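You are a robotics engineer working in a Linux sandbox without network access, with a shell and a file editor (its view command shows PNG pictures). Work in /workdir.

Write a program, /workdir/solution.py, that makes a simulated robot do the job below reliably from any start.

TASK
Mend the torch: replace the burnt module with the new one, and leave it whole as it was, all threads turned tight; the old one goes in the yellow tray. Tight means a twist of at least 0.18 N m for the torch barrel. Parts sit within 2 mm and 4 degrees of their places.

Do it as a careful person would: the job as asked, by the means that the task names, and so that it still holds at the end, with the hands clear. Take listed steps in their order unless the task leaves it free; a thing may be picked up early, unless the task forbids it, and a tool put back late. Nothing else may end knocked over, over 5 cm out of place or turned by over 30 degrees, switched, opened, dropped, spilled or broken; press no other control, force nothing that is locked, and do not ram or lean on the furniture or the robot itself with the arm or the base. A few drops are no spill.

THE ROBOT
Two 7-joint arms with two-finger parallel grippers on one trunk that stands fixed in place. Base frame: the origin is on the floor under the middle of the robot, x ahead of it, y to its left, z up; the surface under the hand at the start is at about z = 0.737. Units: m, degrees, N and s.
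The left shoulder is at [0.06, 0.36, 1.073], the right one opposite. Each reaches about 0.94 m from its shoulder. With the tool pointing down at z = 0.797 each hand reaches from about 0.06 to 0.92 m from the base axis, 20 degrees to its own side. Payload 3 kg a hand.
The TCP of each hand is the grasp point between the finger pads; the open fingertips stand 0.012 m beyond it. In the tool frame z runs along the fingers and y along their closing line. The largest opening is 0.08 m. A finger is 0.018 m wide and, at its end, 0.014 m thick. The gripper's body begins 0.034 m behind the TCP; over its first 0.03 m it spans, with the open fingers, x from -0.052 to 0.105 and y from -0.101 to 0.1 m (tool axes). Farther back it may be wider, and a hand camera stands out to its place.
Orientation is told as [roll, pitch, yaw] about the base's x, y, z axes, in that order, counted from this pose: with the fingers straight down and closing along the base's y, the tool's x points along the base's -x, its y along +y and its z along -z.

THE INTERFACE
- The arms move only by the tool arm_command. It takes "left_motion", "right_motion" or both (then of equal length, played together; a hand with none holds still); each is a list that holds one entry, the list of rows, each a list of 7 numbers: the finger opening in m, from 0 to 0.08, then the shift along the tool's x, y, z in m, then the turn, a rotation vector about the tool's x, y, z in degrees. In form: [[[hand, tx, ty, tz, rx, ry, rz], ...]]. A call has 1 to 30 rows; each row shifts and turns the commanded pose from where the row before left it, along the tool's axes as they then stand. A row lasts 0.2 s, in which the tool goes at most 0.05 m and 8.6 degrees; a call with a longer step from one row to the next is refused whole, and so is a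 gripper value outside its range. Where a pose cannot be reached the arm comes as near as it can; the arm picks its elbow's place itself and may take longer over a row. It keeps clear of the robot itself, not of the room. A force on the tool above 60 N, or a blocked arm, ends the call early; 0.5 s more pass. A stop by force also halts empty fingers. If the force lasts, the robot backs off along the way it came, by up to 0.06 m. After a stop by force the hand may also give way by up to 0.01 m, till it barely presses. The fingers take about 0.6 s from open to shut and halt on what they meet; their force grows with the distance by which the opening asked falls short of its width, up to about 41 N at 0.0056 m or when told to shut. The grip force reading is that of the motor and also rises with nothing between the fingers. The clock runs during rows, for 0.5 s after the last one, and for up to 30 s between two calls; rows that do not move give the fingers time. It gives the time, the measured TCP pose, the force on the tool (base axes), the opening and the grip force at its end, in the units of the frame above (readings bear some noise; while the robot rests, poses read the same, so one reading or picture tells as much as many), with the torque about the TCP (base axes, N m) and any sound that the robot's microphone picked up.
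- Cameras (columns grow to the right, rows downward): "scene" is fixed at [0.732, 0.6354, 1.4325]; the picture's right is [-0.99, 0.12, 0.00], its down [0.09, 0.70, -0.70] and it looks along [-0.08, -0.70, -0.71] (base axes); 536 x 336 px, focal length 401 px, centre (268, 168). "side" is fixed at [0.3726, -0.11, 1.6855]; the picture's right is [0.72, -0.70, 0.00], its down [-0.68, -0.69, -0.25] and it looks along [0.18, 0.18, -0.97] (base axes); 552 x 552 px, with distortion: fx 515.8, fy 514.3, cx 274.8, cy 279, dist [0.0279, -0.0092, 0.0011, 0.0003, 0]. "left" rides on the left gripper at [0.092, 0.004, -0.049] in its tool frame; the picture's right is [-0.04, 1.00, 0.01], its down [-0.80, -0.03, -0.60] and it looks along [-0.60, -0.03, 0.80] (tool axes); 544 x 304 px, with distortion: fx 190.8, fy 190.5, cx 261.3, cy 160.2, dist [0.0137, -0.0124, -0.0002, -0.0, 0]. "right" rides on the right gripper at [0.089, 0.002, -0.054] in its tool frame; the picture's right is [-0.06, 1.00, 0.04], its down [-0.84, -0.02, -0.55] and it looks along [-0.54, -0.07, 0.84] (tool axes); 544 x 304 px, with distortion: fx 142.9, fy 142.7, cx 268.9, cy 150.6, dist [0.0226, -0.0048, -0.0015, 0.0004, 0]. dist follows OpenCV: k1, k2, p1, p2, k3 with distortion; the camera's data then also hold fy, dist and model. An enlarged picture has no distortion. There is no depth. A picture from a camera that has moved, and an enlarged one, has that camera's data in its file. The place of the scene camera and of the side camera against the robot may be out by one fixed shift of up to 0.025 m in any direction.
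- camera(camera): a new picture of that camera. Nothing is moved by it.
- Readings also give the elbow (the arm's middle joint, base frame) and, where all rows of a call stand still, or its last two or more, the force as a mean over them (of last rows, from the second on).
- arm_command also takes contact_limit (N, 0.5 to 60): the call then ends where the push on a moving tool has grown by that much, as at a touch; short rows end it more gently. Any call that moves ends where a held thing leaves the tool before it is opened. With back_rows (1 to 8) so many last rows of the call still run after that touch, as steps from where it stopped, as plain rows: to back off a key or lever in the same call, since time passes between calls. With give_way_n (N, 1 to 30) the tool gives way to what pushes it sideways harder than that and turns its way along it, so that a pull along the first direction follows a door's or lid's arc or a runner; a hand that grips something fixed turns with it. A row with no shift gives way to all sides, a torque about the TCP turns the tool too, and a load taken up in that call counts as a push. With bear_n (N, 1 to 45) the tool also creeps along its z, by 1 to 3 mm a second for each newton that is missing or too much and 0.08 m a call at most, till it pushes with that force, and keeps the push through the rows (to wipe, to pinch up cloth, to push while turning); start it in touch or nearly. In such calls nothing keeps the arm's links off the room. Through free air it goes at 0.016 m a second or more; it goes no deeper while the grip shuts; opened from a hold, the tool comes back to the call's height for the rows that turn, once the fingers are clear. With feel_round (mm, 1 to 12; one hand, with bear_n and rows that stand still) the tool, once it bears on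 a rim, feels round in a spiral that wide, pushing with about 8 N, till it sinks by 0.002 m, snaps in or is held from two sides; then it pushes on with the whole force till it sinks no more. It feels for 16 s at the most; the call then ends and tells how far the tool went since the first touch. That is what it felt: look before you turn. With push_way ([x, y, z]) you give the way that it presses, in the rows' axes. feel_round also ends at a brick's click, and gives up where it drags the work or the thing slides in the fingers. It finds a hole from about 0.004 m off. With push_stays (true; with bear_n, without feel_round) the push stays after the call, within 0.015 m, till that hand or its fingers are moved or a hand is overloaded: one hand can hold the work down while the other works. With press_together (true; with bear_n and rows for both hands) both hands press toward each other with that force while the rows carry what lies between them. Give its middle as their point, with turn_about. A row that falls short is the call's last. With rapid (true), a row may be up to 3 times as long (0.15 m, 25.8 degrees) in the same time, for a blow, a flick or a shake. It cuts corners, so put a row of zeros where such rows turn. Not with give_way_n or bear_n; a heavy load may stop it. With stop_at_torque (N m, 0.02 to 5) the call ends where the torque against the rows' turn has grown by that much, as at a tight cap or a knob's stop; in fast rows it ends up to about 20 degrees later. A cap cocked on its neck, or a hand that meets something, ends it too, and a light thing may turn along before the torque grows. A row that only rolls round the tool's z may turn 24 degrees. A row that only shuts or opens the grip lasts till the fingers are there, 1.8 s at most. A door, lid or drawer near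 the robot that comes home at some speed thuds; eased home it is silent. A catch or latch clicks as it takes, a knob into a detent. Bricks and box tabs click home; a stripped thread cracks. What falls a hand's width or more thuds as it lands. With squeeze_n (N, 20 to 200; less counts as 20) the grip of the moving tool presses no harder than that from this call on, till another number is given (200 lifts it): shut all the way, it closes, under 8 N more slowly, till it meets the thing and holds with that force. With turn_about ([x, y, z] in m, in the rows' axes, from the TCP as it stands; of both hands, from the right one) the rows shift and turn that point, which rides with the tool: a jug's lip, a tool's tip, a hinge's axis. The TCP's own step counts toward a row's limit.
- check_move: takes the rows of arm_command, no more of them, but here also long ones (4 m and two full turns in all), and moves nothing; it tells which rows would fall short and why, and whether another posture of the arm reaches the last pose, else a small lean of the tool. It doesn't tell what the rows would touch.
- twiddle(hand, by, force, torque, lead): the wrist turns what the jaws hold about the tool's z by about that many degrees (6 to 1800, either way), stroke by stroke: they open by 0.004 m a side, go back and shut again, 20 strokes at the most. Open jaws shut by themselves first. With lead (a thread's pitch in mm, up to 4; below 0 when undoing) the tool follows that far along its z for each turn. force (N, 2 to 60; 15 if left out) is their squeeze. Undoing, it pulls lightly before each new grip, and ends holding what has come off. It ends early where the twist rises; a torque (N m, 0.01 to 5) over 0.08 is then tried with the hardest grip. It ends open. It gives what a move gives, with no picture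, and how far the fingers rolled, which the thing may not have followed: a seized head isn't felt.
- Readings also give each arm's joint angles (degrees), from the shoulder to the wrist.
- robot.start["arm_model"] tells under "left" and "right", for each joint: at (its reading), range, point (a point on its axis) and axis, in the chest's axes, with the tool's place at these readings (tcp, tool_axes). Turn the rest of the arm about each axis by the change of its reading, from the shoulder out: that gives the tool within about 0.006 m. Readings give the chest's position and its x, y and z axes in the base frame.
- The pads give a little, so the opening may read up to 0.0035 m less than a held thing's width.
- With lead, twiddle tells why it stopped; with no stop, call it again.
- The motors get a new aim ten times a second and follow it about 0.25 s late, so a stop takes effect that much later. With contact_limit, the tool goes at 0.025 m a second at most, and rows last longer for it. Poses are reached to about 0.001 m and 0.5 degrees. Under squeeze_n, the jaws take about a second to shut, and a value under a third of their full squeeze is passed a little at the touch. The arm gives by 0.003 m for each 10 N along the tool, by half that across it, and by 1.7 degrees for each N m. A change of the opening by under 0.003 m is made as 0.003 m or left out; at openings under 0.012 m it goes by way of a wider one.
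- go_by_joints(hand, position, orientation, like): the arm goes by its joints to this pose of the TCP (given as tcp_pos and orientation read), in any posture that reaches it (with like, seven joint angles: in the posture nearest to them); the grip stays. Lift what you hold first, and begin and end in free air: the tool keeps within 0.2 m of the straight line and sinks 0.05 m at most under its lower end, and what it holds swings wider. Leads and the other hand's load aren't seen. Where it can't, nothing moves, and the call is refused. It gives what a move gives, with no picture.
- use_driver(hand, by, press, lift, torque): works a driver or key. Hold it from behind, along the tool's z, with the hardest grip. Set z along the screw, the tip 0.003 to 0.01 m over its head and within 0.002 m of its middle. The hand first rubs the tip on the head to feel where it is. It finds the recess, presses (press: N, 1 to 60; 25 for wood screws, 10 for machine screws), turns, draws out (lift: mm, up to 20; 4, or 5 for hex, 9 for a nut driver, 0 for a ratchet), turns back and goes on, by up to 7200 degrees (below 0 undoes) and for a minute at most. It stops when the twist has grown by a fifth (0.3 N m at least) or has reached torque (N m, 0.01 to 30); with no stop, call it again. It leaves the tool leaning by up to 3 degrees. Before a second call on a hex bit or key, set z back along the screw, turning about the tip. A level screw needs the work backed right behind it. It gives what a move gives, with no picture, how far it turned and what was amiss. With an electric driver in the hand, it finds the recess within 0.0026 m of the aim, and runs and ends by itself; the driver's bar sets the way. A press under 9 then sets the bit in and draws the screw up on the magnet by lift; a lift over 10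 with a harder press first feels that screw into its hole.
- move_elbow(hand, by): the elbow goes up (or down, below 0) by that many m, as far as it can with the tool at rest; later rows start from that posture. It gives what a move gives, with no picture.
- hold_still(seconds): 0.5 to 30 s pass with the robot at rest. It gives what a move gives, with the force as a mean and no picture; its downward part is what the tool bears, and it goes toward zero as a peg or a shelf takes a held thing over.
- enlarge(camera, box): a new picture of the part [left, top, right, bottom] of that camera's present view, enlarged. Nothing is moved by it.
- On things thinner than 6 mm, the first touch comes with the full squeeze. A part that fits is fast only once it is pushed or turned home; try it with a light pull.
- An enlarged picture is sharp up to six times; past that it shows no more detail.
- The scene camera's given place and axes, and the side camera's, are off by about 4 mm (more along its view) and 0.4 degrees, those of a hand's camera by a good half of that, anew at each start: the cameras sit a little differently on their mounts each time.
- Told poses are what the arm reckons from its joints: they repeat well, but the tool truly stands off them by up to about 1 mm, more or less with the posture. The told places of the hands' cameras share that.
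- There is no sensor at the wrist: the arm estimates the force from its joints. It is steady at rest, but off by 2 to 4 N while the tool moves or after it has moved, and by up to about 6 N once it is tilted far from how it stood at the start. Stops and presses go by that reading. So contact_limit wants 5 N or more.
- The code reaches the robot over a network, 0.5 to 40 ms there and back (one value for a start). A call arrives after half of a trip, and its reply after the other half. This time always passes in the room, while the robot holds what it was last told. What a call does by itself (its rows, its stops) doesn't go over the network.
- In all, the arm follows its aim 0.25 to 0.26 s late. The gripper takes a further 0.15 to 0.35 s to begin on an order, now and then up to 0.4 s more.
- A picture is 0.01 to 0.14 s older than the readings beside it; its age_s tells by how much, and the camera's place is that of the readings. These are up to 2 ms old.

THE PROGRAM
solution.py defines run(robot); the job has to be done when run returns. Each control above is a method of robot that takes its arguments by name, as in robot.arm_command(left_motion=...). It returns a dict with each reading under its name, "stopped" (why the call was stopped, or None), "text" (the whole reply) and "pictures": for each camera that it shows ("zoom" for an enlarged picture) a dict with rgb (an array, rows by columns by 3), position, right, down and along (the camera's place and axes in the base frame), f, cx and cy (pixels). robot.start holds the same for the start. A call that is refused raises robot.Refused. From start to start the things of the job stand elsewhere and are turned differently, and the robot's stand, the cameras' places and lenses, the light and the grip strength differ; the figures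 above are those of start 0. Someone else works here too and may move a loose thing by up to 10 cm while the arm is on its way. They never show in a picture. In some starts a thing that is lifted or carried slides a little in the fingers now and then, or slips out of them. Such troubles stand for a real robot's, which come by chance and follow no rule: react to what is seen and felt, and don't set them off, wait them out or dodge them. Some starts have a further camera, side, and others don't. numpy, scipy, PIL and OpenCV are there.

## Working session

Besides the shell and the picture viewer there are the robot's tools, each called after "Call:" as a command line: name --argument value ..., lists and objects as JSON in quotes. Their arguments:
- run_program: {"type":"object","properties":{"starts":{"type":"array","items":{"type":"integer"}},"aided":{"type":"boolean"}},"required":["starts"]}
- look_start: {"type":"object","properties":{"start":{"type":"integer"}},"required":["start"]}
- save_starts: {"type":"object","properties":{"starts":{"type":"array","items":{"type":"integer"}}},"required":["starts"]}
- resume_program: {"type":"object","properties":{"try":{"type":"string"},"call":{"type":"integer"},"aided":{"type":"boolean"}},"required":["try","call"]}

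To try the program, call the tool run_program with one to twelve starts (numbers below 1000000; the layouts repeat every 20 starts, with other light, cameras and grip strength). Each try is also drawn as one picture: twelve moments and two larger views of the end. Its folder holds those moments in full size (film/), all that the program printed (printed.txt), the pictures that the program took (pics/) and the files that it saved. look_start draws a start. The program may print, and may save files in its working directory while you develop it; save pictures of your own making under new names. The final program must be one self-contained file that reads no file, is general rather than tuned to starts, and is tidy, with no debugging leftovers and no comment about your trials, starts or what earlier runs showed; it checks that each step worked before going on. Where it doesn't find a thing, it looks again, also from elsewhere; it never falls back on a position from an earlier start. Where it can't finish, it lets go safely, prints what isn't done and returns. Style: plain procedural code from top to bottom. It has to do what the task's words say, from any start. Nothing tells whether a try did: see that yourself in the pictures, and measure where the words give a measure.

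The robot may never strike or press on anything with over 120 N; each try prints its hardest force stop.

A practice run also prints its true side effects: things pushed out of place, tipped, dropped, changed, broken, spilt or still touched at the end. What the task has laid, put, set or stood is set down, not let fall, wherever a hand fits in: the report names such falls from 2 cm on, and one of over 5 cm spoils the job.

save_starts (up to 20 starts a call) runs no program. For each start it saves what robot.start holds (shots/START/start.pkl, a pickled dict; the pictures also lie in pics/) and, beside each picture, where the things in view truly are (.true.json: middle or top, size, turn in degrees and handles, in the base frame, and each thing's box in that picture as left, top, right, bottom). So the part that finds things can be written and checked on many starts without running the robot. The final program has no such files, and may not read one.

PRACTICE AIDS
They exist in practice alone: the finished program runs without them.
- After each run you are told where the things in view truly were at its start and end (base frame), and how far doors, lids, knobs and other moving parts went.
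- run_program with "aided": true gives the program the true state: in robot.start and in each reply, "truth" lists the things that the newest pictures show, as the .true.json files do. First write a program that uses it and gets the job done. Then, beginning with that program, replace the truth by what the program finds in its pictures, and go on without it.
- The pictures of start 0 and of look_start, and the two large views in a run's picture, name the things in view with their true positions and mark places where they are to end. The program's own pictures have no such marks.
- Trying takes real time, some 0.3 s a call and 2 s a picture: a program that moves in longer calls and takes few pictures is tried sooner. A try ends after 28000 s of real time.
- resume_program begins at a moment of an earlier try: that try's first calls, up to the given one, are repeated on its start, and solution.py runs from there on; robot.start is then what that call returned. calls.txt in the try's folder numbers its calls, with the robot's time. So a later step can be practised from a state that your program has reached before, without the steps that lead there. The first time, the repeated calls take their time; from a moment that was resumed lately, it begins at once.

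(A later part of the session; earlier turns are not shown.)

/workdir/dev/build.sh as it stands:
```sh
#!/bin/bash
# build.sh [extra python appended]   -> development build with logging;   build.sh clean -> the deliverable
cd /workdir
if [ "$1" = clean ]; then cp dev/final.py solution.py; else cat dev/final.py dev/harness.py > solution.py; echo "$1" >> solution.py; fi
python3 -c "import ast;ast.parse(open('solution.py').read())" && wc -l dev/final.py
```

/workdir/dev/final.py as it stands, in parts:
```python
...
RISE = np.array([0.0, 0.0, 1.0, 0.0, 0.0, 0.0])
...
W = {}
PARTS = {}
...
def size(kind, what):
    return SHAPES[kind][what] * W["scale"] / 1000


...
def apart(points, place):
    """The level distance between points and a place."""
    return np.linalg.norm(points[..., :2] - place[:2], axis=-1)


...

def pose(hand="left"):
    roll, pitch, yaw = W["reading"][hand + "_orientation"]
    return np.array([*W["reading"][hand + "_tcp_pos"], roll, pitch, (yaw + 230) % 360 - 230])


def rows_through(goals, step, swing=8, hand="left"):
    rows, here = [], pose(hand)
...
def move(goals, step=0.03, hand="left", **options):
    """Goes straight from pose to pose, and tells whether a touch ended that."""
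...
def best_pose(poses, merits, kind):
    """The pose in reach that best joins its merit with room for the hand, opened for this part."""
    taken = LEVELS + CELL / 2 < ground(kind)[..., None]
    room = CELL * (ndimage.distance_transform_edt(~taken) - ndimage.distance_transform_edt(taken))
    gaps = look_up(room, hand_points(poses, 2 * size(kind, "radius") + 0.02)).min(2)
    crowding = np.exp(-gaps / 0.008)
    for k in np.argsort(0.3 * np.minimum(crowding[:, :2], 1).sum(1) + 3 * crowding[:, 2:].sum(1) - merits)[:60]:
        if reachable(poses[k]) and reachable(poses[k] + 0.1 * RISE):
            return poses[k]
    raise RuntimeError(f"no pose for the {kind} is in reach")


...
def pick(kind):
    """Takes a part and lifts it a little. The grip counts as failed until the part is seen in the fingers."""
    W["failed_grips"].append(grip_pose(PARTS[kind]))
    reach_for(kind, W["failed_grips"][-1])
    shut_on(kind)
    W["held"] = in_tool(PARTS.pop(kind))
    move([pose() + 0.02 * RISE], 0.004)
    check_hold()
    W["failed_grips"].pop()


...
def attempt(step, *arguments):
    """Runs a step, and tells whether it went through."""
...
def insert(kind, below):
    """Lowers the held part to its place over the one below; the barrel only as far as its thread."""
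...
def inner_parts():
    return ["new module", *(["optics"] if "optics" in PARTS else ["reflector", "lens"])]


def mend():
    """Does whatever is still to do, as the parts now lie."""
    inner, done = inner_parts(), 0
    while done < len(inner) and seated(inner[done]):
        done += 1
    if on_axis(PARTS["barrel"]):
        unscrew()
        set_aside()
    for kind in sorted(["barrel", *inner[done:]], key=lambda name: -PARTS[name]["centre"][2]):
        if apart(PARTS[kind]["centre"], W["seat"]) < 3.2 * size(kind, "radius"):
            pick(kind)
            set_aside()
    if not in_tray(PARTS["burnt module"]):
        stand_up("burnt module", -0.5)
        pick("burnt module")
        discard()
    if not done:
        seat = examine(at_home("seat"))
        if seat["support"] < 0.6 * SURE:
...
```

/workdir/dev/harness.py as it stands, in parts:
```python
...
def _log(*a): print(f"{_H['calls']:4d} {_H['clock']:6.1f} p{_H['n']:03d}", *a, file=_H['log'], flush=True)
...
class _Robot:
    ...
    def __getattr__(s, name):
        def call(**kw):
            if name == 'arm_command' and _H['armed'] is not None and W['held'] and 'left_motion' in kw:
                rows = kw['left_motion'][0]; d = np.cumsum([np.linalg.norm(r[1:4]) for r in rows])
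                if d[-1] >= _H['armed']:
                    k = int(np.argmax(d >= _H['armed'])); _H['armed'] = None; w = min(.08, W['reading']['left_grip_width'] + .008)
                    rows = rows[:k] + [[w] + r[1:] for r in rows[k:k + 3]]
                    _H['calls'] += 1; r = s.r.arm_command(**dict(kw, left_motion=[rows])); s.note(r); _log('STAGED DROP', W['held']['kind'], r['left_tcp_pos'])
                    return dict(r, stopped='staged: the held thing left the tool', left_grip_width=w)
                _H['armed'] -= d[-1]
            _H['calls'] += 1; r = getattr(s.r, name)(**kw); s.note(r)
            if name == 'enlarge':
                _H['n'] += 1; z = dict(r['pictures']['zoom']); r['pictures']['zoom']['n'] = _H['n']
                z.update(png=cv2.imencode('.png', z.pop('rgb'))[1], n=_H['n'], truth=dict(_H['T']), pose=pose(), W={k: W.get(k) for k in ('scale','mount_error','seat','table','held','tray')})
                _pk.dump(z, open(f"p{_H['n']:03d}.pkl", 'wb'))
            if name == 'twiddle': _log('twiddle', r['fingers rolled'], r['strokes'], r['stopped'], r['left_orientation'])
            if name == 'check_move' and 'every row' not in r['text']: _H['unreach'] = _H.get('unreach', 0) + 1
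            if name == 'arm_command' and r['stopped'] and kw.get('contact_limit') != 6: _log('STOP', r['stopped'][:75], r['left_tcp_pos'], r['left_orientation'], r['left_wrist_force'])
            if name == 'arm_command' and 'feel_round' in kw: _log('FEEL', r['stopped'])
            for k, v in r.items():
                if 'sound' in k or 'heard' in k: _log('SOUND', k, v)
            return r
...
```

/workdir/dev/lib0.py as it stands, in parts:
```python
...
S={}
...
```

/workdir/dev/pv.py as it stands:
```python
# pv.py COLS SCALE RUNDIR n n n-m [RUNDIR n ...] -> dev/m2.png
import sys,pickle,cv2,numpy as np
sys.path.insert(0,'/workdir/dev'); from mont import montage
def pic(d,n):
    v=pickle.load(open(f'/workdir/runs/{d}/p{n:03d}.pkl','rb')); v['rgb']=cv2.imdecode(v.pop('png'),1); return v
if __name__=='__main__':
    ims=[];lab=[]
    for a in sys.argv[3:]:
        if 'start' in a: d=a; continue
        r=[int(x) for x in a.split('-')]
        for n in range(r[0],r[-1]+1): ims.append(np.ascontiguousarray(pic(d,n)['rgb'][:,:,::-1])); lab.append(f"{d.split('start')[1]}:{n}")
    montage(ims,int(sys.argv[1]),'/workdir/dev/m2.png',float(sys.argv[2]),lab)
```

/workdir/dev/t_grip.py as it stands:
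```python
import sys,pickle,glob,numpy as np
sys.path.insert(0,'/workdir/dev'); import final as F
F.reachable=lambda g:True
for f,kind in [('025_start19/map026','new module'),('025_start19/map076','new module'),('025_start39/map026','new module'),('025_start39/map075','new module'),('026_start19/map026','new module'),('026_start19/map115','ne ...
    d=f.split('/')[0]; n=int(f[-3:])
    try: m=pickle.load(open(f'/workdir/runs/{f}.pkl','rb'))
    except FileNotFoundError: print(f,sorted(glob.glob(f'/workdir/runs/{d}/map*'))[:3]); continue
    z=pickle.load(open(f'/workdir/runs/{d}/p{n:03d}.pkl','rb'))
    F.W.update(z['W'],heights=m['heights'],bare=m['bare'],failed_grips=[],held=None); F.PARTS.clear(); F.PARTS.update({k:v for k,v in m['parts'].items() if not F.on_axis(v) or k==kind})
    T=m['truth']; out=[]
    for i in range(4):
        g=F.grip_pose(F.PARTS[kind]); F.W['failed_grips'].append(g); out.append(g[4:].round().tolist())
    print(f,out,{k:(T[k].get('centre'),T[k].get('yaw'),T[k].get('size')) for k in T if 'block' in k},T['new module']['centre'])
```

```bash
cd /workdir && grep -A4 "best_pose new module.*-10.0\]" runs/025_start19/log.txt runs/025_start39/log.txt -h | grep -v "find_tray\|sweep" | cut -c1-170; python3 dev/pv.py 3 0.75 runs/025_start19 54 80 73-75 105; ls runs/025_start19/film | head -20
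```

```text
 216  288.3 p053 best_pose new module [563.0 101.0 22.0] [0.0 0.0 -10.0] unreach 0 
 218  291.6 p054 measure v1 a1 new module sup 0.75 at [563.4 101.1 12.3] tilt 0.6 | err [0.4 0.1 0.6] true tilt 0 
 220  295.6 p055 measure v1 a1 new module sup 0.05 at [571.5 89.4 12.2] tilt 0.3 | err [8.5 -11.6 0.4] true tilt 0 
 220  295.6 p055 PRINT Trouble: the new module is not where it was
--
 430  597.8 p129 best_pose new module [564.0 101.0 23.0] [0.0 0.0 -10.0] unreach 0 
 433  605.0 p130 measure v1 a1 new module sup 0.78 at [563.1 100.7 13.2] tilt 0.3 | err [0.1 -0.3 1.5] true tilt 0 
 435  608.8 p131 measure v1 a1 new module sup 0.06 at [569.4 91.9 13.2] tilt 0.5 | err [6.4 -9.1 1.5] true tilt 0 
 435  608.8 p131 PRINT Trouble: the new module is not where it was
--
 290  379.4 p078 best_pose new module [563.0 101.0 21.0] [0.0 0.0 -10.0] unreach 0 
 293  387.1 p079 measure v1 a1 new module sup 0.77 at [562.4 100.6 12.2] tilt 0.2 | err [-0.6 -0.4 0.1] true tilt 0 
 295  391.1 p080 measure v1 a1 new module sup 0.04 at [573.5 89.0 12.2] tilt 0.2 | err [10.5 -12.0 0.1] true tilt 0 
 295  391.1 p080 PRINT Trouble: the new module is not where it was
--
 433  580.5 p129 best_pose new module [563.0 101.0 21.0] [0.0 0.0 -10.0] unreach 0 
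 436  588.2 p130 measure v1 a1 new module sup 0.76 at [562.5 100.4 11.6] tilt 0.6 | err [-0.5 -0.6 -0.5] true tilt 0 
 438  592.2 p131 measure v1 a1 new module sup 0.04 at [575.8 91.4 11.6] tilt 0.8 | err [12.8 -9.6 -0.5] true tilt 0 
 438  592.2 p131 PRINT Trouble: the new module is not where it was
00_0s.png
01_35s.png
02_90s.png
03_134s.png
04_191s.png
05_304s.png
06_423s.png
07_658s.png
08_772s.png
09_906s.png
10_1116s.png
11_1245s.pngTraceback (most recent call last):
  File "/workdir/dev/pv.py", line 11, in <module>
    for n in range(r[0],r[-1]+1): ims.append(np.ascontiguousarray(pic(d,n)['rgb'][:,:,::-1])); lab.append(f"{d.split('start')[1]}:{n}")
                                                                  ~~~^^^^^
  File "/workdir/dev/pv.py", line 5, in pic
    v=pickle.load(open(f'/workdir/runs/{d}/p{n:03d}.pkl','rb')); v['rgb']=cv2.imdecode(v.pop('png'),1); return v
                  ~~~~^^^^^^^^^^^^^^^^^^^^^^^^^^^^^^^^^^^^^^^^
FileNotFoundError: [Errno 2] No such file or directory: '/workdir/runs/runs/025_start19/p054.pkl'
```

View /workdir/dev/m2.png

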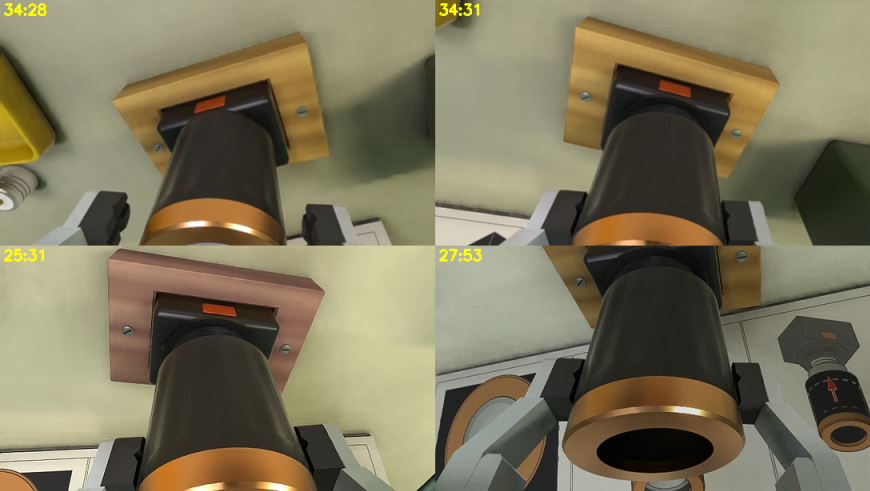

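```bash
cd /workdir && cat > /tmp/edlib.py <<'E'
p='/workdir/dev/final.py'; S=[open(p).read()]
def rep(a,b,n=1):
    assert S[0].count(a)==n,(S[0].count(a),a)
    S[0]=S[0].replace(a,b)
def save(): open(p,'w').write(S[0])
E
cp /tmp/edlib.py dev/edlib.py; cat > /tmp/ed.py <<'E'
from edlib import *
rep('''    crowding = np.exp(-gaps / 0.008)
    for k in np.argsort(0.3 * np.minimum(crowding[:, :2], 1).sum(1) + 3 * crowding[:, 2:].sum(1) - merits)[:60]:''',
'''    crowding = np.logaddexp(0, (0.005 - gaps) / 0.007)
    for k in np.argsort(0.3 * np.minimum(crowding[:, :2], 1).sum(1) + 2 * crowding[:, 2:].sum(1) - merits)[:60]:''')
rep('''        if apart(PARTS[kind]["centre"], W["seat"]) < 3.2 * size(kind, "radius"):
''','''        if in_the_way(kind):
''')
rep('''def mend():''','''def in_the_way(kind):
    """Whether a part is too near to the seat or, being the tall barrel, to another loose part."""
    places = [W["seat"], *(PARTS[other]["centre"] for other in inner_parts() if kind == "barrel")]
    return apart(np.array(places), PARTS[kind]["centre"]).min() < 3.1 * size(kind, "radius")


def mend():''')
rep('move([pose() + 0.02 * RISE], 0.004)','move([pose() + 0.03 * RISE], 0.004)')
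save()
E
python3 /tmp/ed.py && python3 dev/t_grip.py | cut -c1-120; python3 - <<'E'
p='/workdir/dev/harness.py'; s=open(p).read()
s=s.replace("            if name == 'twiddle':","            if name == 'move_elbow': _log('elbow', r['left_joint angles'], r['stopped'])\n            if name == 'twiddle':")
open(p,'w').write(s)
E
cat > dev/sumlog.sh <<'E'
#!/bin/bash
# sumlog.sh RUN -> troubles per start
for d in /workdir/runs/$1_start*; do echo "== $(basename $d) elbows $(grep -c ' elbow ' $d/log.txt)"; grep "PRINT\|STAGED\|SOUND\|Traceback\|Error" $d/log.txt | cut -c1-${2:-130}; done
E
chmod +x dev/sumlog.sh; dev/build.sh
```

```text
025_start19/map026 [[0.0, -10.0], [0.0, -10.0], [0.0, -10.0], [0.0, -10.0]] {} [0.563, 0.101, 0.761]
025_start19/map076 [[0.0, -5.0], [0.0, -5.0], [0.0, -5.0], [0.0, -5.0]] {} [0.563, 0.101, 0.761]
025_start39/map026 [[0.0, -5.0], [0.0, -5.0], [0.0, -5.0], [0.0, -5.0]] {} [0.563, 0.101, 0.761]
025_start39/map075 [[0.0, -5.0], [0.0, -5.0], [0.0, -5.0], [0.0, -5.0]] {} [0.563, 0.101, 0.761]
026_start19/map026 [[0.0, -10.0], [0.0, -10.0], [0.0, -10.0], [0.0, -10.0]] {} [0.563, 0.101, 0.761]
026_start19/map115 [[0.0, -5.0], [0.0, -5.0], [0.0, -5.0], [0.0, -5.0]] {} [0.563, 0.092, 0.761]
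026_start32/map102 [[50.0, -166.0], [50.0, -166.0], [-20.0, 14.0], [50.0, -166.0]] {} [0.445, 0.006, 0.787]
1068 dev/final.py
```

Call:
run_program --starts '[19,39,34,25,28,38]' --aided true

```text
start 19: the program ran to its end; ended at 512 s after 305 calls; force stops 0; side effects: none; picture: runs/030_start19/film.png
truly, at the start (base frame, m): new module middle [0.563, 0.101, 0.761], turned -128.0 degrees; torch reflector middle [0.505, 0.113, 0.825], turned -95.0 degrees; torch lens middle [0.505, 0.113, 0.842], turned -95.0 degrees; torch barrel middle [0.505, 0.113, 0.823], turned -40.0 degrees; yellow tray top [0.364, 0.063, 0.751], turned -97.0 degrees; wire middle [0.464, 0.514, 0.832], turned to -0.0 degrees (shut 0.0, open 80.0); wire middle [0.466, 0.54, 0.832], turned to -0.0 degrees (shut 0.0, open 80.0); wire middle [0.468, 0.566, 0.832], turned to -0.0 degrees (shut 0.0, open 80.0); wire middle [0.47, 0.592, 0.832], turned to -0.0 degrees (shut 0.0, open 80.0); wire middle [0.468, 0.566, 0.81], turned to 0.0 degrees (shut 0.0, open 80.0); tumbler middle [0.586, 0.504, 0.793], turned 122.0 degrees; thick yellow wire middle [0.462, 0.514, 0.775], turned -95.0 degrees; red lock peg middle [0.46, 0.488, 0.767], turned -95.0 degrees; wire middle [0.47, 0.592, 0.81], turned to 0.0 degrees (shut 0.0, open 80.0); wire middle [0.472, 0.618, 0.832], turned to -0.0 degrees (shut 0.0, open 80.0); thick grey wire middle [0.464, 0.54, 0.775], turned -95.0 degrees
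truly, at the end (base frame, m): new module middle [0.505, 0.114, 0.806], turned -138.0 degrees; torch reflector middle [0.505, 0.114, 0.825], turned -29.0 degrees; torch lens middle [0.504, 0.114, 0.842], turned -29.0 degrees; torch barrel middle [0.505, 0.113, 0.82], turned -166.0 degrees; burnt module middle [0.364, 0.06, 0.765], turned -98.0 degrees; yellow tray top [0.364, 0.063, 0.751], turned -97.0 degrees; torch case middle [0.505, 0.113, 0.776], turned -94.0 degrees; leaflet middle [0.745, 0.119, 0.879], turned -88.0 degrees; yellow tray middle [0.364, 0.063, 0.759], turned -97.0 degrees; flat brown box left side middle [0.323, -0.556, 0.748], turned to 0.0 degrees (shut 90.0, open 0.0); flat brown box middle [0.441, -0.565, 0.748], turned -5.0 degrees; flat brown box left back ear middle [0.331, -0.454, 0.748], turned to 0.0 degrees (shut 90.0, open 0.0); flat brown box left front ear middle [0.315, -0.661, 0.748], turned to -0.0 degrees (shut 90.0, open 0.0); flat brown box front wall middle [0.433, -0.668, 0.748], turned to -0.0 degrees (shut 90.0, open 0.0); flat brown box back wall middle [0.449, -0.462, 0.748], turned to -0.0 degrees (shut 90.0, open 0.0); flat brown box wall top middle [0.431, -0.693, 0.748], turned to -0.0 degrees (shut 90.0, open 0.0)
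truly, parts that move: wire turns from 0 (shut) to 80 (open) degrees: -0 at the start, -0 to -0 on the way, -0 at the end; wire turns from 0 (shut) to 80 (open) degrees: -0 at the start, -0 to -0 on the way, -0 at the end; wire turns from 0 (shut) to 80 (open) degrees: -0 at the start, -0 to -0 on the way, -0 at the end; wire turns from 0 (shut) to 80 (open) degrees: -0 at the start, -0 to -0 on the way, -0 at the end; wire turns from 0 (shut) to 80 (open) degrees: 0 at the start, 0 to 0 on the way, 0 at the end; wire turns from 0 (shut) to 80 (open) degrees: 0 at the start, 0 to 0 on the way, 0 at the end; wire turns from 0 (shut) to 80 (open) degrees: -0 at the start, -0 to -0 on the way, -0 at the end; flat brown box left side turns from 90 (shut) to 0 (open) degrees: 0 at the start, 0 to 0 on the way, 0 at the end
The torch is mended and the burnt module is in the tray.

start 39: the program ran to its end; ended at 515 s after 302 calls; force stops 0; side effects: none; picture: runs/030_start39/film.png
truly, at the start (base frame, m): new module middle [0.563, 0.101, 0.761], turned -128.0 degrees; torch reflector middle [0.505, 0.114, 0.825], turned -95.0 degrees; torch lens middle [0.505, 0.114, 0.842], turned -95.0 degrees; torch barrel middle [0.505, 0.114, 0.823], turned -40.0 degrees; yellow tray top [0.364, 0.063, 0.751], turned -97.0 degrees; flat brown box lid flap middle [0.464, -0.271, 0.748], turned to 0.0 degrees (shut 90.0, open 0.0); torch case middle [0.505, 0.114, 0.776], turned -95.0 degrees; wire middle [0.463, 0.514, 0.81], turned to -0.0 degrees (shut 0.0, open 80.0); red lock peg middle [0.459, 0.488, 0.767], turned -95.0 degrees; flat brown box lid middle [0.457, -0.364, 0.748], turned to 0.0 degrees (shut 90.0, open 0.0); flat brown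 box right lid wing middle [0.565, -0.37, 0.748], turned to 0.0 degrees (shut 90.0, open 0.0); thick yellow wire middle [0.462, 0.514, 0.775], turned -95.0 degrees; yellow tray middle [0.364, 0.063, 0.759], turned -97.0 degrees; leaflet middle [0.745, 0.119, 0.879], turned -88.0 degrees; tumbler middle [0.586, 0.504, 0.793], turned 122.0 degrees; flat brown box left lid wing middle [0.349, -0.353, 0.748], turned to 0.0 degrees (shut 90.0, open 0.0)
truly, at the end (base frame, m): new module middle [0.505, 0.114, 0.806], turned -139.0 degrees; torch reflector middle [0.504, 0.114, 0.825], turned -74.0 degrees; torch lens middle [0.504, 0.115, 0.842], turned -74.0 degrees; torch barrel middle [0.505, 0.114, 0.82], turned -173.0 degrees; burnt module middle [0.365, 0.06, 0.765], turned -74.0 degrees; yellow tray top [0.364, 0.063, 0.751], turned -97.0 degrees; torch case middle [0.505, 0.114, 0.776], turned -94.0 degrees; leaflet middle [0.745, 0.119, 0.879], turned -88.0 degrees; yellow tray middle [0.364, 0.063, 0.759], turned -97.0 degrees; flat brown box left side middle [0.323, -0.556, 0.748], turned to 0.0 degrees (shut 90.0, open 0.0); flat brown box middle [0.441, -0.565, 0.748], turned -5.0 degrees; flat brown box left back ear middle [0.332, -0.453, 0.748], turned to 0.0 degrees (shut 90.0, open 0.0); flat brown box left front ear middle [0.315, -0.661, 0.748], turned to -0.0 degrees (shut 90.0, open 0.0); flat brown box front wall middle [0.433, -0.668, 0.748], turned to -0.0 degrees (shut 90.0, open 0.0); flat brown box back wall middle [0.449, -0.462, 0.748], turned to -0.0 degrees (shut 90.0, open 0.0); flat brown box wall top middle [0.431, -0.693, 0.748], turned to -0.0 degrees (shut 90.0, open 0.0)
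truly, parts that move: flat brown box lid flap turns from 90 (shut) to 0 (open) degrees: 0 at the start, 0 to 0 on the way, 0 at the end; wire turns from 0 (shut) to 80 (open) degrees: -0 at the start, -0 to -0 on the way, -0 at the end; flat brown box lid turns from 90 (shut) to 0 (open) degrees: 0 at the start, 0 to 0 on the way, 0 at the end; flat brown box right lid wing turns from 90 (shut) to 0 (open) degrees: 0 at the start, 0 to 0 on the way, 0 at the end; flat brown box left lid wing turns from 90 (shut) to 0 (open) degrees: 0 at the start, 0 to 0 on the way, 0 at the end; flat brown box left side turns from 90 (shut) to 0 (open) degrees: 0 at the start, 0 to 0 on the way, 0 at the end; flat brown box left back ear turns from 90 (shut) to 0 (open) degrees: 0 at the start, 0 to 0 on the way, 0 at the end; flat brown box left front ear turns from 90 (shut) to 0 (open) degrees: -0 at the start, -0 to -0 on the way, -0 at the end
The torch is mended and the burnt module is in the tray.

start 34: the program ran to its end; ended at 485 s after 295 calls; force stops 0; side effects: none; picture: runs/030_start34/film.png
truly, at the start (base frame, m): new module middle [0.552, -0.092, 0.746], turned -45.0 degrees; torch reflector middle [0.534, 0.092, 0.807], turned -88.0 degrees; torch lens middle [0.534, 0.092, 0.823], turned -88.0 degrees; torch barrel middle [0.534, 0.092, 0.803], turned -88.0 degrees; burnt module middle [0.534, 0.092, 0.789], turned -88.0 degrees; yellow tray top [0.48, -0.084, 0.737], turned 83.0 degrees; flat brown box lid flap middle [0.541, -0.294, 0.735], turned to 0.0 degrees (shut 90.0, open 0.0); yellow tray middle [0.48, -0.084, 0.744], turned 83.0 degrees; green tea tin middle [0.556, 0.253, 0.788], turned -172.0 degrees; flat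 brown box lid middle [0.545, -0.388, 0.735], turned to 0.0 degrees (shut 90.0, open 0.0); flat brown box left lid wing middle [0.436, -0.39, 0.735], turned to 0.0 degrees (shut 90.0, open 0.0); flat brown box right lid wing middle [0.653, -0.38, 0.735], turned to 0.0 degrees (shut 90.0, open 0.0); torch case middle [0.534, 0.092, 0.761], turned -88.0 degrees; wire middle [0.445, 0.48, 0.828], turned to -0.0 degrees (shut 0.0, open 80.0); leaflet middle [0.794, -0.009, 0.866], turned -83.0 degrees; wire middle [0.444, 0.509, 0.828], turned to -0.0 degrees (shut 0.0, open 80.0)
truly, at the end (base frame, m): new module middle [0.534, 0.092, 0.789], turned -58.0 degrees; torch reflector middle [0.534, 0.092, 0.807], turned -50.0 degrees; torch lens middle [0.534, 0.092, 0.823], turned -51.0 degrees; torch barrel middle [0.534, 0.093, 0.803], turned 113.0 degrees; burnt module middle [0.48, -0.085, 0.75], turned -22.0 degrees; yellow tray top [0.48, -0.084, 0.737], turned 83.0 degrees; torch case middle [0.534, 0.093, 0.761], turned -87.0 degrees; green tea tin middle [0.556, 0.253, 0.788], turned -172.0 degrees; leaflet middle [0.794, -0.009, 0.866], turned -83.0 degrees; yellow tray middle [0.48, -0.084, 0.744], turned 83.0 degrees; flat brown box left side middle [0.436, -0.594, 0.735], turned to 0.0 degrees (shut 90.0, open 0.0); flat brown box left back ear middle [0.431, -0.492, 0.735], turned to 0.0 degrees (shut 90.0, open 0.0); flat brown box left front ear middle [0.44, -0.699, 0.735], turned to -0.0 degrees (shut 90.0, open 0.0); flat brown box left lid wing middle [0.436, -0.39, 0.735], turned to 0.0 degrees (shut 90.0, open 0.0); flat brown box middle [0.554, -0.589, 0.735], turned 2.0 degrees; flat brown box back wall middle [0.549, -0.486, 0.735], turned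 to -0.0 degrees (shut 90.0, open 0.0)
truly, parts that move: flat brown box lid flap turns from 90 (shut) to 0 (open) degrees: 0 at the start, 0 to 0 on the way, 0 at the end; flat brown box lid turns from 90 (shut) to 0 (open) degrees: 0 at the start, 0 to 0 on the way, 0 at the end; flat brown box left lid wing turns from 90 (shut) to 0 (open) degrees: 0 at the start, 0 to 0 on the way, 0 at the end; flat brown box right lid wing turns from 90 (shut) to 0 (open) degrees: 0 at the start, 0 to 0 on the way, 0 at the end; wire turns from 0 (shut) to 80 (open) degrees: -0 at the start, -0 to -0 on the way, -0 at the end; wire turns from 0 (shut) to 80 (open) degrees: -0 at the start, -0 to -0 on the way, -0 at the end; flat brown box left side turns from 90 (shut) to 0 (open) degrees: 0 at the start, 0 to 0 on the way, 0 at the end; flat brown box left back ear turns from 90 (shut) to 0 (open) degrees: 0 at the start, 0 to 0 on the way, 0 at the end
The torch is mended and the burnt module is in the tray.

start 25: the program ran to its end; ended at 478 s after 298 calls; force stops 0; side effects: none; picture: runs/030_start25/film.png
truly, at the start (base frame, m): new module middle [0.388, 0.141, 0.76], turned -121.0 degrees; torch reflector middle [0.493, 0.187, 0.824], turned -86.0 degrees; torch lens middle [0.493, 0.187, 0.84], turned -86.0 degrees; torch barrel middle [0.493, 0.187, 0.819], turned -86.0 degrees; yellow tray top [0.492, -0.012, 0.75], turned -113.0 degrees; yellow tray middle [0.492, -0.012, 0.757], turned -113.0 degrees; tumbler middle [0.416, 0.406, 0.792], turned -42.0 degrees; wire middle [0.387, 0.63, 0.841], turned to 0.0 degrees (shut 0.0, open 80.0); red lock peg middle [0.396, 0.543, 0.768], turned -86.0 degrees; wire middle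 [0.386, 0.659, 0.841], turned to 0.0 degrees (shut 0.0, open 80.0); thick yellow wire middle [0.393, 0.572, 0.778], turned -86.0 degrees; torch case middle [0.493, 0.187, 0.775], turned -86.0 degrees; thick grey wire middle [0.391, 0.601, 0.778], turned -86.0 degrees; wire middle [0.384, 0.688, 0.841], turned to 0.0 degrees (shut 0.0, open 80.0); flat brown box lid flap middle [0.507, -0.2, 0.748], turned to 0.0 degrees (shut 90.0, open 0.0); thick orange wire middle [0.389, 0.63, 0.778], turned -86.0 degrees
truly, at the end (base frame, m): new module middle [0.493, 0.187, 0.805], turned -172.0 degrees; torch reflector middle [0.492, 0.187, 0.824], turned -82.0 degrees; torch lens middle [0.493, 0.187, 0.84], turned -82.0 degrees; torch barrel middle [0.493, 0.187, 0.819], turned 5.0 degrees; burnt module middle [0.495, -0.015, 0.764], turned -105.0 degrees; yellow tray top [0.492, -0.012, 0.75], turned -113.0 degrees; torch case middle [0.493, 0.187, 0.775], turned -86.0 degrees; leaflet middle [0.722, 0.184, 0.879], turned -77.0 degrees; flat brown box left front ear middle [0.415, -0.607, 0.748], turned to -0.0 degrees (shut 90.0, open 0.0); flat brown box left side middle [0.408, -0.502, 0.748], turned to 0.0 degrees (shut 90.0, open 0.0); tumbler middle [0.416, 0.406, 0.792], turned -42.0 degrees; yellow tray middle [0.492, -0.012, 0.757], turned -113.0 degrees; flat brown box left back ear middle [0.402, -0.399, 0.748], turned to 0.0 degrees (shut 90.0, open 0.0); flat brown box front wall middle [0.532, -0.598, 0.748], turned to -0.0 degrees (shut 90.0, open 0.0); flat brown box middle [0.526, -0.494, 0.748], turned 4.0 degrees; flat brown box wall top middle [0.534, -0.622, 0.748], turned to -0.0 degrees (shut 90.0, open 0.0)
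truly, parts that move: wire turns from 0 (shut) to 80 (open) degrees: 0 at the start, 0 to 0 on the way, 0 at the end; wire turns from 0 (shut) to 80 (open) degrees: 0 at the start, 0 to 0 on the way, 0 at the end; wire turns from 0 (shut) to 80 (open) degrees: 0 at the start, 0 to 0 on the way, 0 at the end; flat brown box lid flap turns from 90 (shut) to 0 (open) degrees: 0 at the start, 0 to 0 on the way, 0 at the end; flat brown box left front ear turns from 90 (shut) to 0 (open) degrees: -0 at the start, -0 to -0 on the way, -0 at the end; flat brown box left side turns from 90 (shut) to 0 (open) degrees: 0 at the start, 0 to 0 on the way, 0 at the end; flat brown box left back ear turns from 90 (shut) to 0 (open) degrees: 0 at the start, 0 to 0 on the way, 0 at the end; flat brown box front wall turns from 90 (shut) to 0 (open) degrees: -0 at the start, -0 to -0 on the way, -0 at the end
The torch is mended and the burnt module is in the tray.

start 28: the program ran to its end; ended at 493 s after 310 calls; force stops 0; side effects: none; picture: runs/030_start28/film.png
truly, at the start (base frame, m): new module middle [0.431, -0.017, 0.76], turned 180.0 degrees; torch reflector middle [0.442, 0.073, 0.823], turned -89.0 degrees; torch lens middle [0.442, 0.073, 0.84], turned -89.0 degrees; torch barrel middle [0.442, 0.073, 0.819], turned -89.0 degrees; burnt module middle [0.442, 0.073, 0.804], turned -89.0 degrees; yellow tray top [0.327, -0.07, 0.751], turned -44.0 degrees; tumbler middle [0.612, -0.284, 0.793], turned -13.0 degrees; flat brown box right lid wing middle [0.547, -0.404, 0.748], turned to 0.0 degrees (shut 90.0, open 0.0); flat brown box lid flap middle [0.438, -0.314, 0.748], turned to 0.0 degrees (shut 90.0, open 0.0); red lock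 peg middle [0.363, 0.436, 0.768], turned -89.0 degrees; leaflet middle [0.709, 0.043, 0.879], turned -92.0 degrees; flat brown box lid middle [0.439, -0.408, 0.748], turned to 0.0 degrees (shut 90.0, open 0.0); flat brown box right back ear middle [0.558, -0.505, 0.748], turned to 0.0 degrees (shut 90.0, open 0.0); torch case middle [0.442, 0.073, 0.776], turned -89.0 degrees; flat brown box back wall middle [0.44, -0.506, 0.748], turned to -0.0 degrees (shut 90.0, open 0.0); flat brown box left lid wing middle [0.33, -0.406, 0.748], turned to 0.0 degrees (shut 90.0, open 0.0)
truly, at the end (base frame, m): new module middle [0.442, 0.073, 0.804], turned -103.0 degrees; torch reflector middle [0.442, 0.074, 0.823], turned -88.0 degrees; torch lens middle [0.441, 0.074, 0.84], turned -90.0 degrees; torch barrel middle [0.442, 0.073, 0.819], turned 15.0 degrees; burnt module middle [0.331, -0.069, 0.764], turned 174.0 degrees; yellow tray top [0.327, -0.07, 0.751], turned -44.0 degrees; torch case middle [0.442, 0.073, 0.776], turned -89.0 degrees; leaflet middle [0.709, 0.043, 0.879], turned -92.0 degrees; flat brown box left side middle [0.323, -0.611, 0.748], turned to 0.0 degrees (shut 90.0, open 0.0); flat brown box left back ear middle [0.322, -0.508, 0.748], turned to 0.0 degrees (shut 90.0, open 0.0); yellow tray middle [0.327, -0.07, 0.757], turned -44.0 degrees; flat brown box middle [0.442, -0.609, 0.748], turned 1.0 degrees; flat brown box back wall middle [0.44, -0.506, 0.748], turned to -0.0 degrees (shut 90.0, open 0.0); flat brown box left lid wing middle [0.33, -0.406, 0.748], turned to 0.0 degrees (shut 90.0, open 0.0); flat brown box left front ear middle [0.325, -0.716, 0.748], turned to -0.0 degrees (shut 90.0, open 0.0); flat brown box lid middle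 [0.439, -0.408, 0.748], turned to 0.0 degrees (shut 90.0, open 0.0)
truly, parts that move: flat brown box right lid wing turns from 90 (shut) to 0 (open) degrees: 0 at the start, 0 to 0 on the way, 0 at the end; flat brown box lid flap turns from 90 (shut) to 0 (open) degrees: 0 at the start, 0 to 0 on the way, 0 at the end; flat brown box lid turns from 90 (shut) to 0 (open) degrees: 0 at the start, 0 to 0 on the way, 0 at the end; flat brown box right back ear turns from 90 (shut) to 0 (open) degrees: 0 at the start, 0 to 0 on the way, 0 at the end; flat brown box back wall turns from 90 (shut) to 0 (open) degrees: -0 at the start, -0 to -0 on the way, -0 at the end; flat brown box left lid wing turns from 90 (shut) to 0 (open) degrees: 0 at the start, 0 to 0 on the way, 0 at the end; flat brown box left side turns from 90 (shut) to 0 (open) degrees: 0 at the start, 0 to 0 on the way, 0 at the end; flat brown box left back ear turns from 90 (shut) to 0 (open) degrees: 0 at the start, 0 to 0 on the way, 0 at the end
The torch is mended and the burnt module is in the tray.

start 38: the program ran to its end; ended at 469 s after 302 calls; force stops 0; side effects: none; picture: runs/030_start38/film.png
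truly, at the start (base frame, m): new module middle [0.36, 0.011, 0.746], turned -154.0 degrees; torch reflector middle [0.474, 0.114, 0.813], turned -96.0 degrees; torch lens middle [0.474, 0.114, 0.83], turned -96.0 degrees; torch barrel middle [0.474, 0.114, 0.809], turned 69.0 degrees; yellow tray top [0.462, -0.034, 0.736], turned -69.0 degrees; wire middle [0.44, 0.568, 0.817], turned to 0.0 degrees (shut 0.0, open 80.0); red lock peg middle [0.435, 0.49, 0.752], turned -96.0 degrees; leaflet middle [0.688, 0.08, 0.865], turned -99.0 degrees; wire middle [0.443, 0.594, 0.817], turned to 0.0 degrees (shut 0.0, open 80.0); wire middle [0.445, 0.62, 0.817], turned to 0.0 degrees (shut 0.0, open 80.0); yellow tray middle [0.462, -0.034, 0.743], turned -69.0 degrees; torch case middle [0.474, 0.114, 0.762], turned -96.0 degrees; thick black wire middle [0.444, 0.593, 0.76], turned -96.0 degrees; flat brown box lid flap middle [0.427, -0.27, 0.733], turned to 0.0 degrees (shut 90.0, open 0.0)
truly, at the end (base frame, m): new module middle [0.473, 0.114, 0.793], turned -167.0 degrees; torch reflector middle [0.473, 0.114, 0.813], turned -99.0 degrees; torch lens middle [0.472, 0.114, 0.83], turned -99.0 degrees; torch barrel middle [0.474, 0.114, 0.808], turned -128.0 degrees; burnt module middle [0.459, -0.035, 0.75], turned -37.0 degrees; yellow tray top [0.462, -0.034, 0.736], turned -69.0 degrees; torch case middle [0.474, 0.114, 0.762], turned -95.0 degrees; leaflet middle [0.688, 0.08, 0.865], turned -99.0 degrees; yellow tray middle [0.462, -0.034, 0.743], turned -69.0 degrees; flat brown box middle [0.398, -0.563, 0.733], turned -6.0 degrees; flat brown box left side middle [0.281, -0.552, 0.733], turned to 0.0 degrees (shut 90.0, open 0.0); flat brown box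 back wall middle [0.408, -0.46, 0.733], turned to -0.0 degrees (shut 90.0, open 0.0); flat brown box front wall middle [0.388, -0.666, 0.733], turned to -0.0 degrees (shut 90.0, open 0.0); flat brown box left back ear middle [0.291, -0.45, 0.733], turned to 0.0 degrees (shut 90.0, open 0.0); flat brown box left front ear middle [0.271, -0.657, 0.733], turned to -0.0 degrees (shut 90.0, open 0.0); flat brown box wall top middle [0.386, -0.691, 0.733], turned to -0.0 degrees (shut 90.0, open 0.0)
truly, parts that move: wire turns from 0 (shut) to 80 (open) degrees: 0 at the start, 0 to 0 on the way, 0 at the end; wire turns from 0 (shut) to 80 (open) degrees: 0 at the start, 0 to 0 on the way, 0 at the end; wire turns from 0 (shut) to 80 (open) degrees: 0 at the start, 0 to 0 on the way, 0 at the end; flat brown box lid flap turns from 90 (shut) to 0 (open) degrees: 0 at the start, 0 to 0 on the way, 0 at the end; flat brown box back wall turns from 90 (shut) to 0 (open) degrees: -0 at the start, -0 to -0 on the way, -0 at the end; flat brown box right side turns from 90 (shut) to 0 (open) degrees: 0 at the start, 0 to 0 on the way, 0 at the end; flat brown box right back ear turns from 90 (shut) to 0 (open) degrees: 0 at the start, 0 to 0 on the way, 0 at the end; flat brown box lid turns from 90 (shut) to 0 (open) degrees: 0 at the start, 0 to 0 on the way, 0 at the end
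The torch is mended and the burnt module is in the tray.
```

```bash
cd /workdir
dev/sumlog.sh 030; grep -h "twiddle\|STOP\|FEEL" runs/030_start*/log.txt | cut -c1-150 | head -40; echo; grep -h "check_hold" runs/030_start34/log.txt runs/030_start19/log.txt | cut -c1-80; grep -h " elbow " runs/030_start25/log.txt | cut -c1-120 | head -5
```

```text
== 030_start19 elbows 2
 304  509.9 p074 PRINT The torch is mended and the burnt module is in the tray.
== 030_start25 elbows 2
 297  475.6 p074 PRINT The torch is mended and the burnt module is in the tray.
== 030_start28 elbows 1
 309  489.4 p074 PRINT The torch is mended and the burnt module is in the tray.
== 030_start34 elbows 1
 294  481.6 p074 PRINT The torch is mended and the burnt module is in the tray.
== 030_start38 elbows 1
 301  466.6 p074 PRINT The torch is mended and the burnt module is in the tray.
== 030_start39 elbows 2
 301  512.2 p074 PRINT The torch is mended and the burnt module is in the tray.
 289  448.8 p071 twiddle 1140.0 7 None [0.0, 0.1, 99.5]
 291  476.6 p071 twiddle 120.0 3 the twist at the wrist rose to the torque asked for [0.0, -0.1, 176.6]
 293  494.9 p071 twiddle 2.0 2 the twist at the wrist rose to the torque asked for [0.0, -0.1, -27.2]
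 285  446.8 p071 twiddle 1047.0 8 the twist at the wrist rose to the torque asked for [-0.2, 0.1, -122.4]
 287  463.2 p071 twiddle 1.0 2 the twist at the wrist rose to the torque asked for [0.0, 0.1, -23.6]
 297  460.9 p071 twiddle 1031.0 8 the twist at the wrist rose to the torque asked for [0.2, -0.8, -103.7]
 299  476.7 p071 twiddle 2.0 2 the twist at the wrist rose to the torque asked for [0.0, -0.1, -23.8]
 282  450.0 p071 twiddle 919.0 7 the twist at the wrist rose to the torque asked for [-0.3, 0.7, 168.6]
 284  468.7 p071 twiddle 2.0 2 the twist at the wrist rose to the torque asked for [0.0, 0.0, -27.4]
 289  438.7 p071 twiddle 964.0 8 the twist at the wrist rose to the torque asked for [0.0, -0.3, -105.8]
 291  453.9 p071 twiddle 3.0 2 the twist at the wrist rose to the torque asked for [0.1, 0.1, -28.5]
 286  436.5 p071 twiddle 960.0 6 None [-0.4, -0.2, 99.7]
 288  479.0 p071 twiddle 299.0 4 the twist at the wrist rose to the torque asked for [0.2, -0.1, 172.4]
 290  497.9 p071 twiddle 8.0 2 the twist at the wrist rose to the torque asked for [0.0, 0.2, -30.1]

 131  173.3 p031 check_hold in hand [-0.3 -0.2 12.5] lean -0.3 
 136  178.8 p032 check_hold in hand [-0.3 -0.2 12.4] lean 0.2 
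 156  207.0 p038 check_hold in hand [-0.4 -0.4 2.4] lean 0.2 
 160  212.8 p039 check_hold in hand [-0.3 0.0 2.1] lean -0.8 
 187  246.5 p045 check_hold in hand [-0.8 -0.0 8.7] lean -0.8 
 193  251.1 p047 check_hold in hand [-1.2 -0.3 9.2] lean -1.0 
 223  292.0 p056 check_hold in hand [0.0 -0.1 8.8] lean 0.2 
 226  296.1 p057 check_hold in hand [0.6 0.1 8.2] lean -0.4 
 248  331.8 p063 check_hold in hand [-0.2 -0.1 2.5] lean -0.6 
 250  335.7 p064 check_hold in hand [-0.3 -0.2 2.8] lean -0.4 
 271  365.6 p070 check_hold in hand [0.4 -0.2 14.9] lean 0.2 
 273  368.3 p071 check_hold in hand [0.6 -0.0 14.6] lean 0.3 
 136  175.9 p031 check_hold in hand [-0.2 -0.1 13.1] lean -0.1 
 141  181.4 p032 check_hold in hand [-0.9 -0.2 12.8] lean 0.1 
 165  211.4 p038 check_hold in hand [-0.1 0.0 1.6] lean 0.2 
 169  214.6 p039 check_hold in hand [-0.1 0.3 1.6] lean 0.2 
 193  247.9 p045 check_hold in hand [-2.8 0.4 10.6] lean 0.2 
 199  254.2 p047 check_hold in hand [-4.0 -0.1 16.6] lean 0.8 
 228  294.3 p056 check_hold in hand [-0.7 -0.1 10.0] lean -0.1 
 231  297.6 p057 check_hold in hand [-0.7 -0.4 9.7] lean -0.4 
 253  328.7 p063 check_hold in hand [-0.2 -0.1 3.2] lean -0.2 
 255  331.7 p064 check_hold in hand [-0.2 0.0 2.9] lean -0.2 
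 280  364.9 p070 check_hold in hand [0.2 -0.0 14.9] lean -0.1 
 282  367.8 p071 check_hold in hand [0.6 -0.0 15.0] lean -0.1 
  49   44.8 p014 elbow [-5.9, -39.6, 20.5, 152.8, 14.2, 80.6, -1.0] None
 133  175.4 p031 elbow [27.5, 16.5, 17.1, 144.6, -14.8, 20.3, 37.5] None
```

```bash
cd /workdir && cat > /tmp/ed.py <<'E'
import sys; sys.path.insert(0,'/workdir/dev')
from edlib import *
rep('''def pose(hand="left"):
    roll, pitch, yaw = W["reading"][hand + "_orientation"]
    return np.array([*W["reading"][hand + "_tcp_pos"], roll, pitch, (yaw + 230) % 360 - 230])
''','''def pose(hand="left"):
    """The hand's pose, its yaw counted on as the wrist has turned."""
    roll, pitch, yaw = W["reading"][hand + "_orientation"]
    least = W["reading"][hand + "_joint angles"][-1] - 225
    return np.array([*W["reading"][hand + "_tcp_pos"], roll, pitch, least + (yaw - least) % 360])
''')
save()
E
grep -c "counted on as the wrist" dev/final.py || python3 /tmp/ed.py; grep "p04[4-8]" runs/030_start19/log.txt | cut -c1-170; python3 dev/pv.py 2 0.8 030_start19 45 47 55 56; sed -n 288,293p runs/030_start19/calls.txt
```

```text
0
 189  242.7 p044 measure v1 a1 burnt module sup 0.54 at [502.7 113.6 59.2] tilt 0.4 home [-2.4 0.2 -0.2] | err [-2.3 0.6 1.3] true tilt 0 
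 191  245.7 p044 shut_on burnt module dw -1.1 
 193  247.9 p045 measure v1 a7 HELD burnt module sup 0.62 at [505.1 112.8 85.3] tilt 13.4 home [0.0 -0.6 25.9] | err [0.1 -0.2 -1.6] true tilt 0 
 193  247.9 p045 check_hold in hand [-2.8 0.4 10.6] lean 0.2 
 195  247.9 p045 best_pose burnt module [362.0 61.0 29.0] [0.0 0.0 -20.0] unreach 0 
 196  252.9 p045 move carry top 250 end 109 
 197  252.9 p046 find_tray {'centre': array([0.365, 0.06 ]), 'yaw': 0, 'support': np.float64(0.7929717241383392)} true [[0.364, 0.063, 0.759], -97.0] 
 199  254.2 p047 measure v1 a7 HELD burnt module sup 0.84 at [366.1 58.9 33.5] tilt 1.0 | err [1.1 -0.1 -0.3] true tilt 1 
 199  254.2 p047 check_hold in hand [-4.0 -0.1 16.6] lean 0.8 
 201  257.7 p047 lower high -2.0 F [-1.5, 1.1, 2.9] 
288 381.0 s arm_command
289 448.8 s twiddle
290 450.5 s arm_command
291 476.6 s twiddle
292 481.4 s arm_command
293 494.9 s twiddle
```

View /workdir/dev/m2.png

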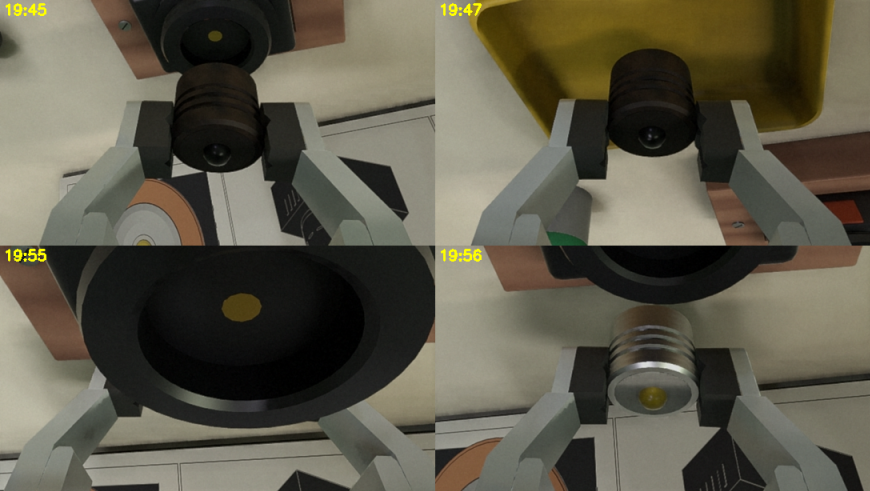

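```bash
cd /workdir; dev/build.sh clean
```

```text
1070 dev/final.py
```

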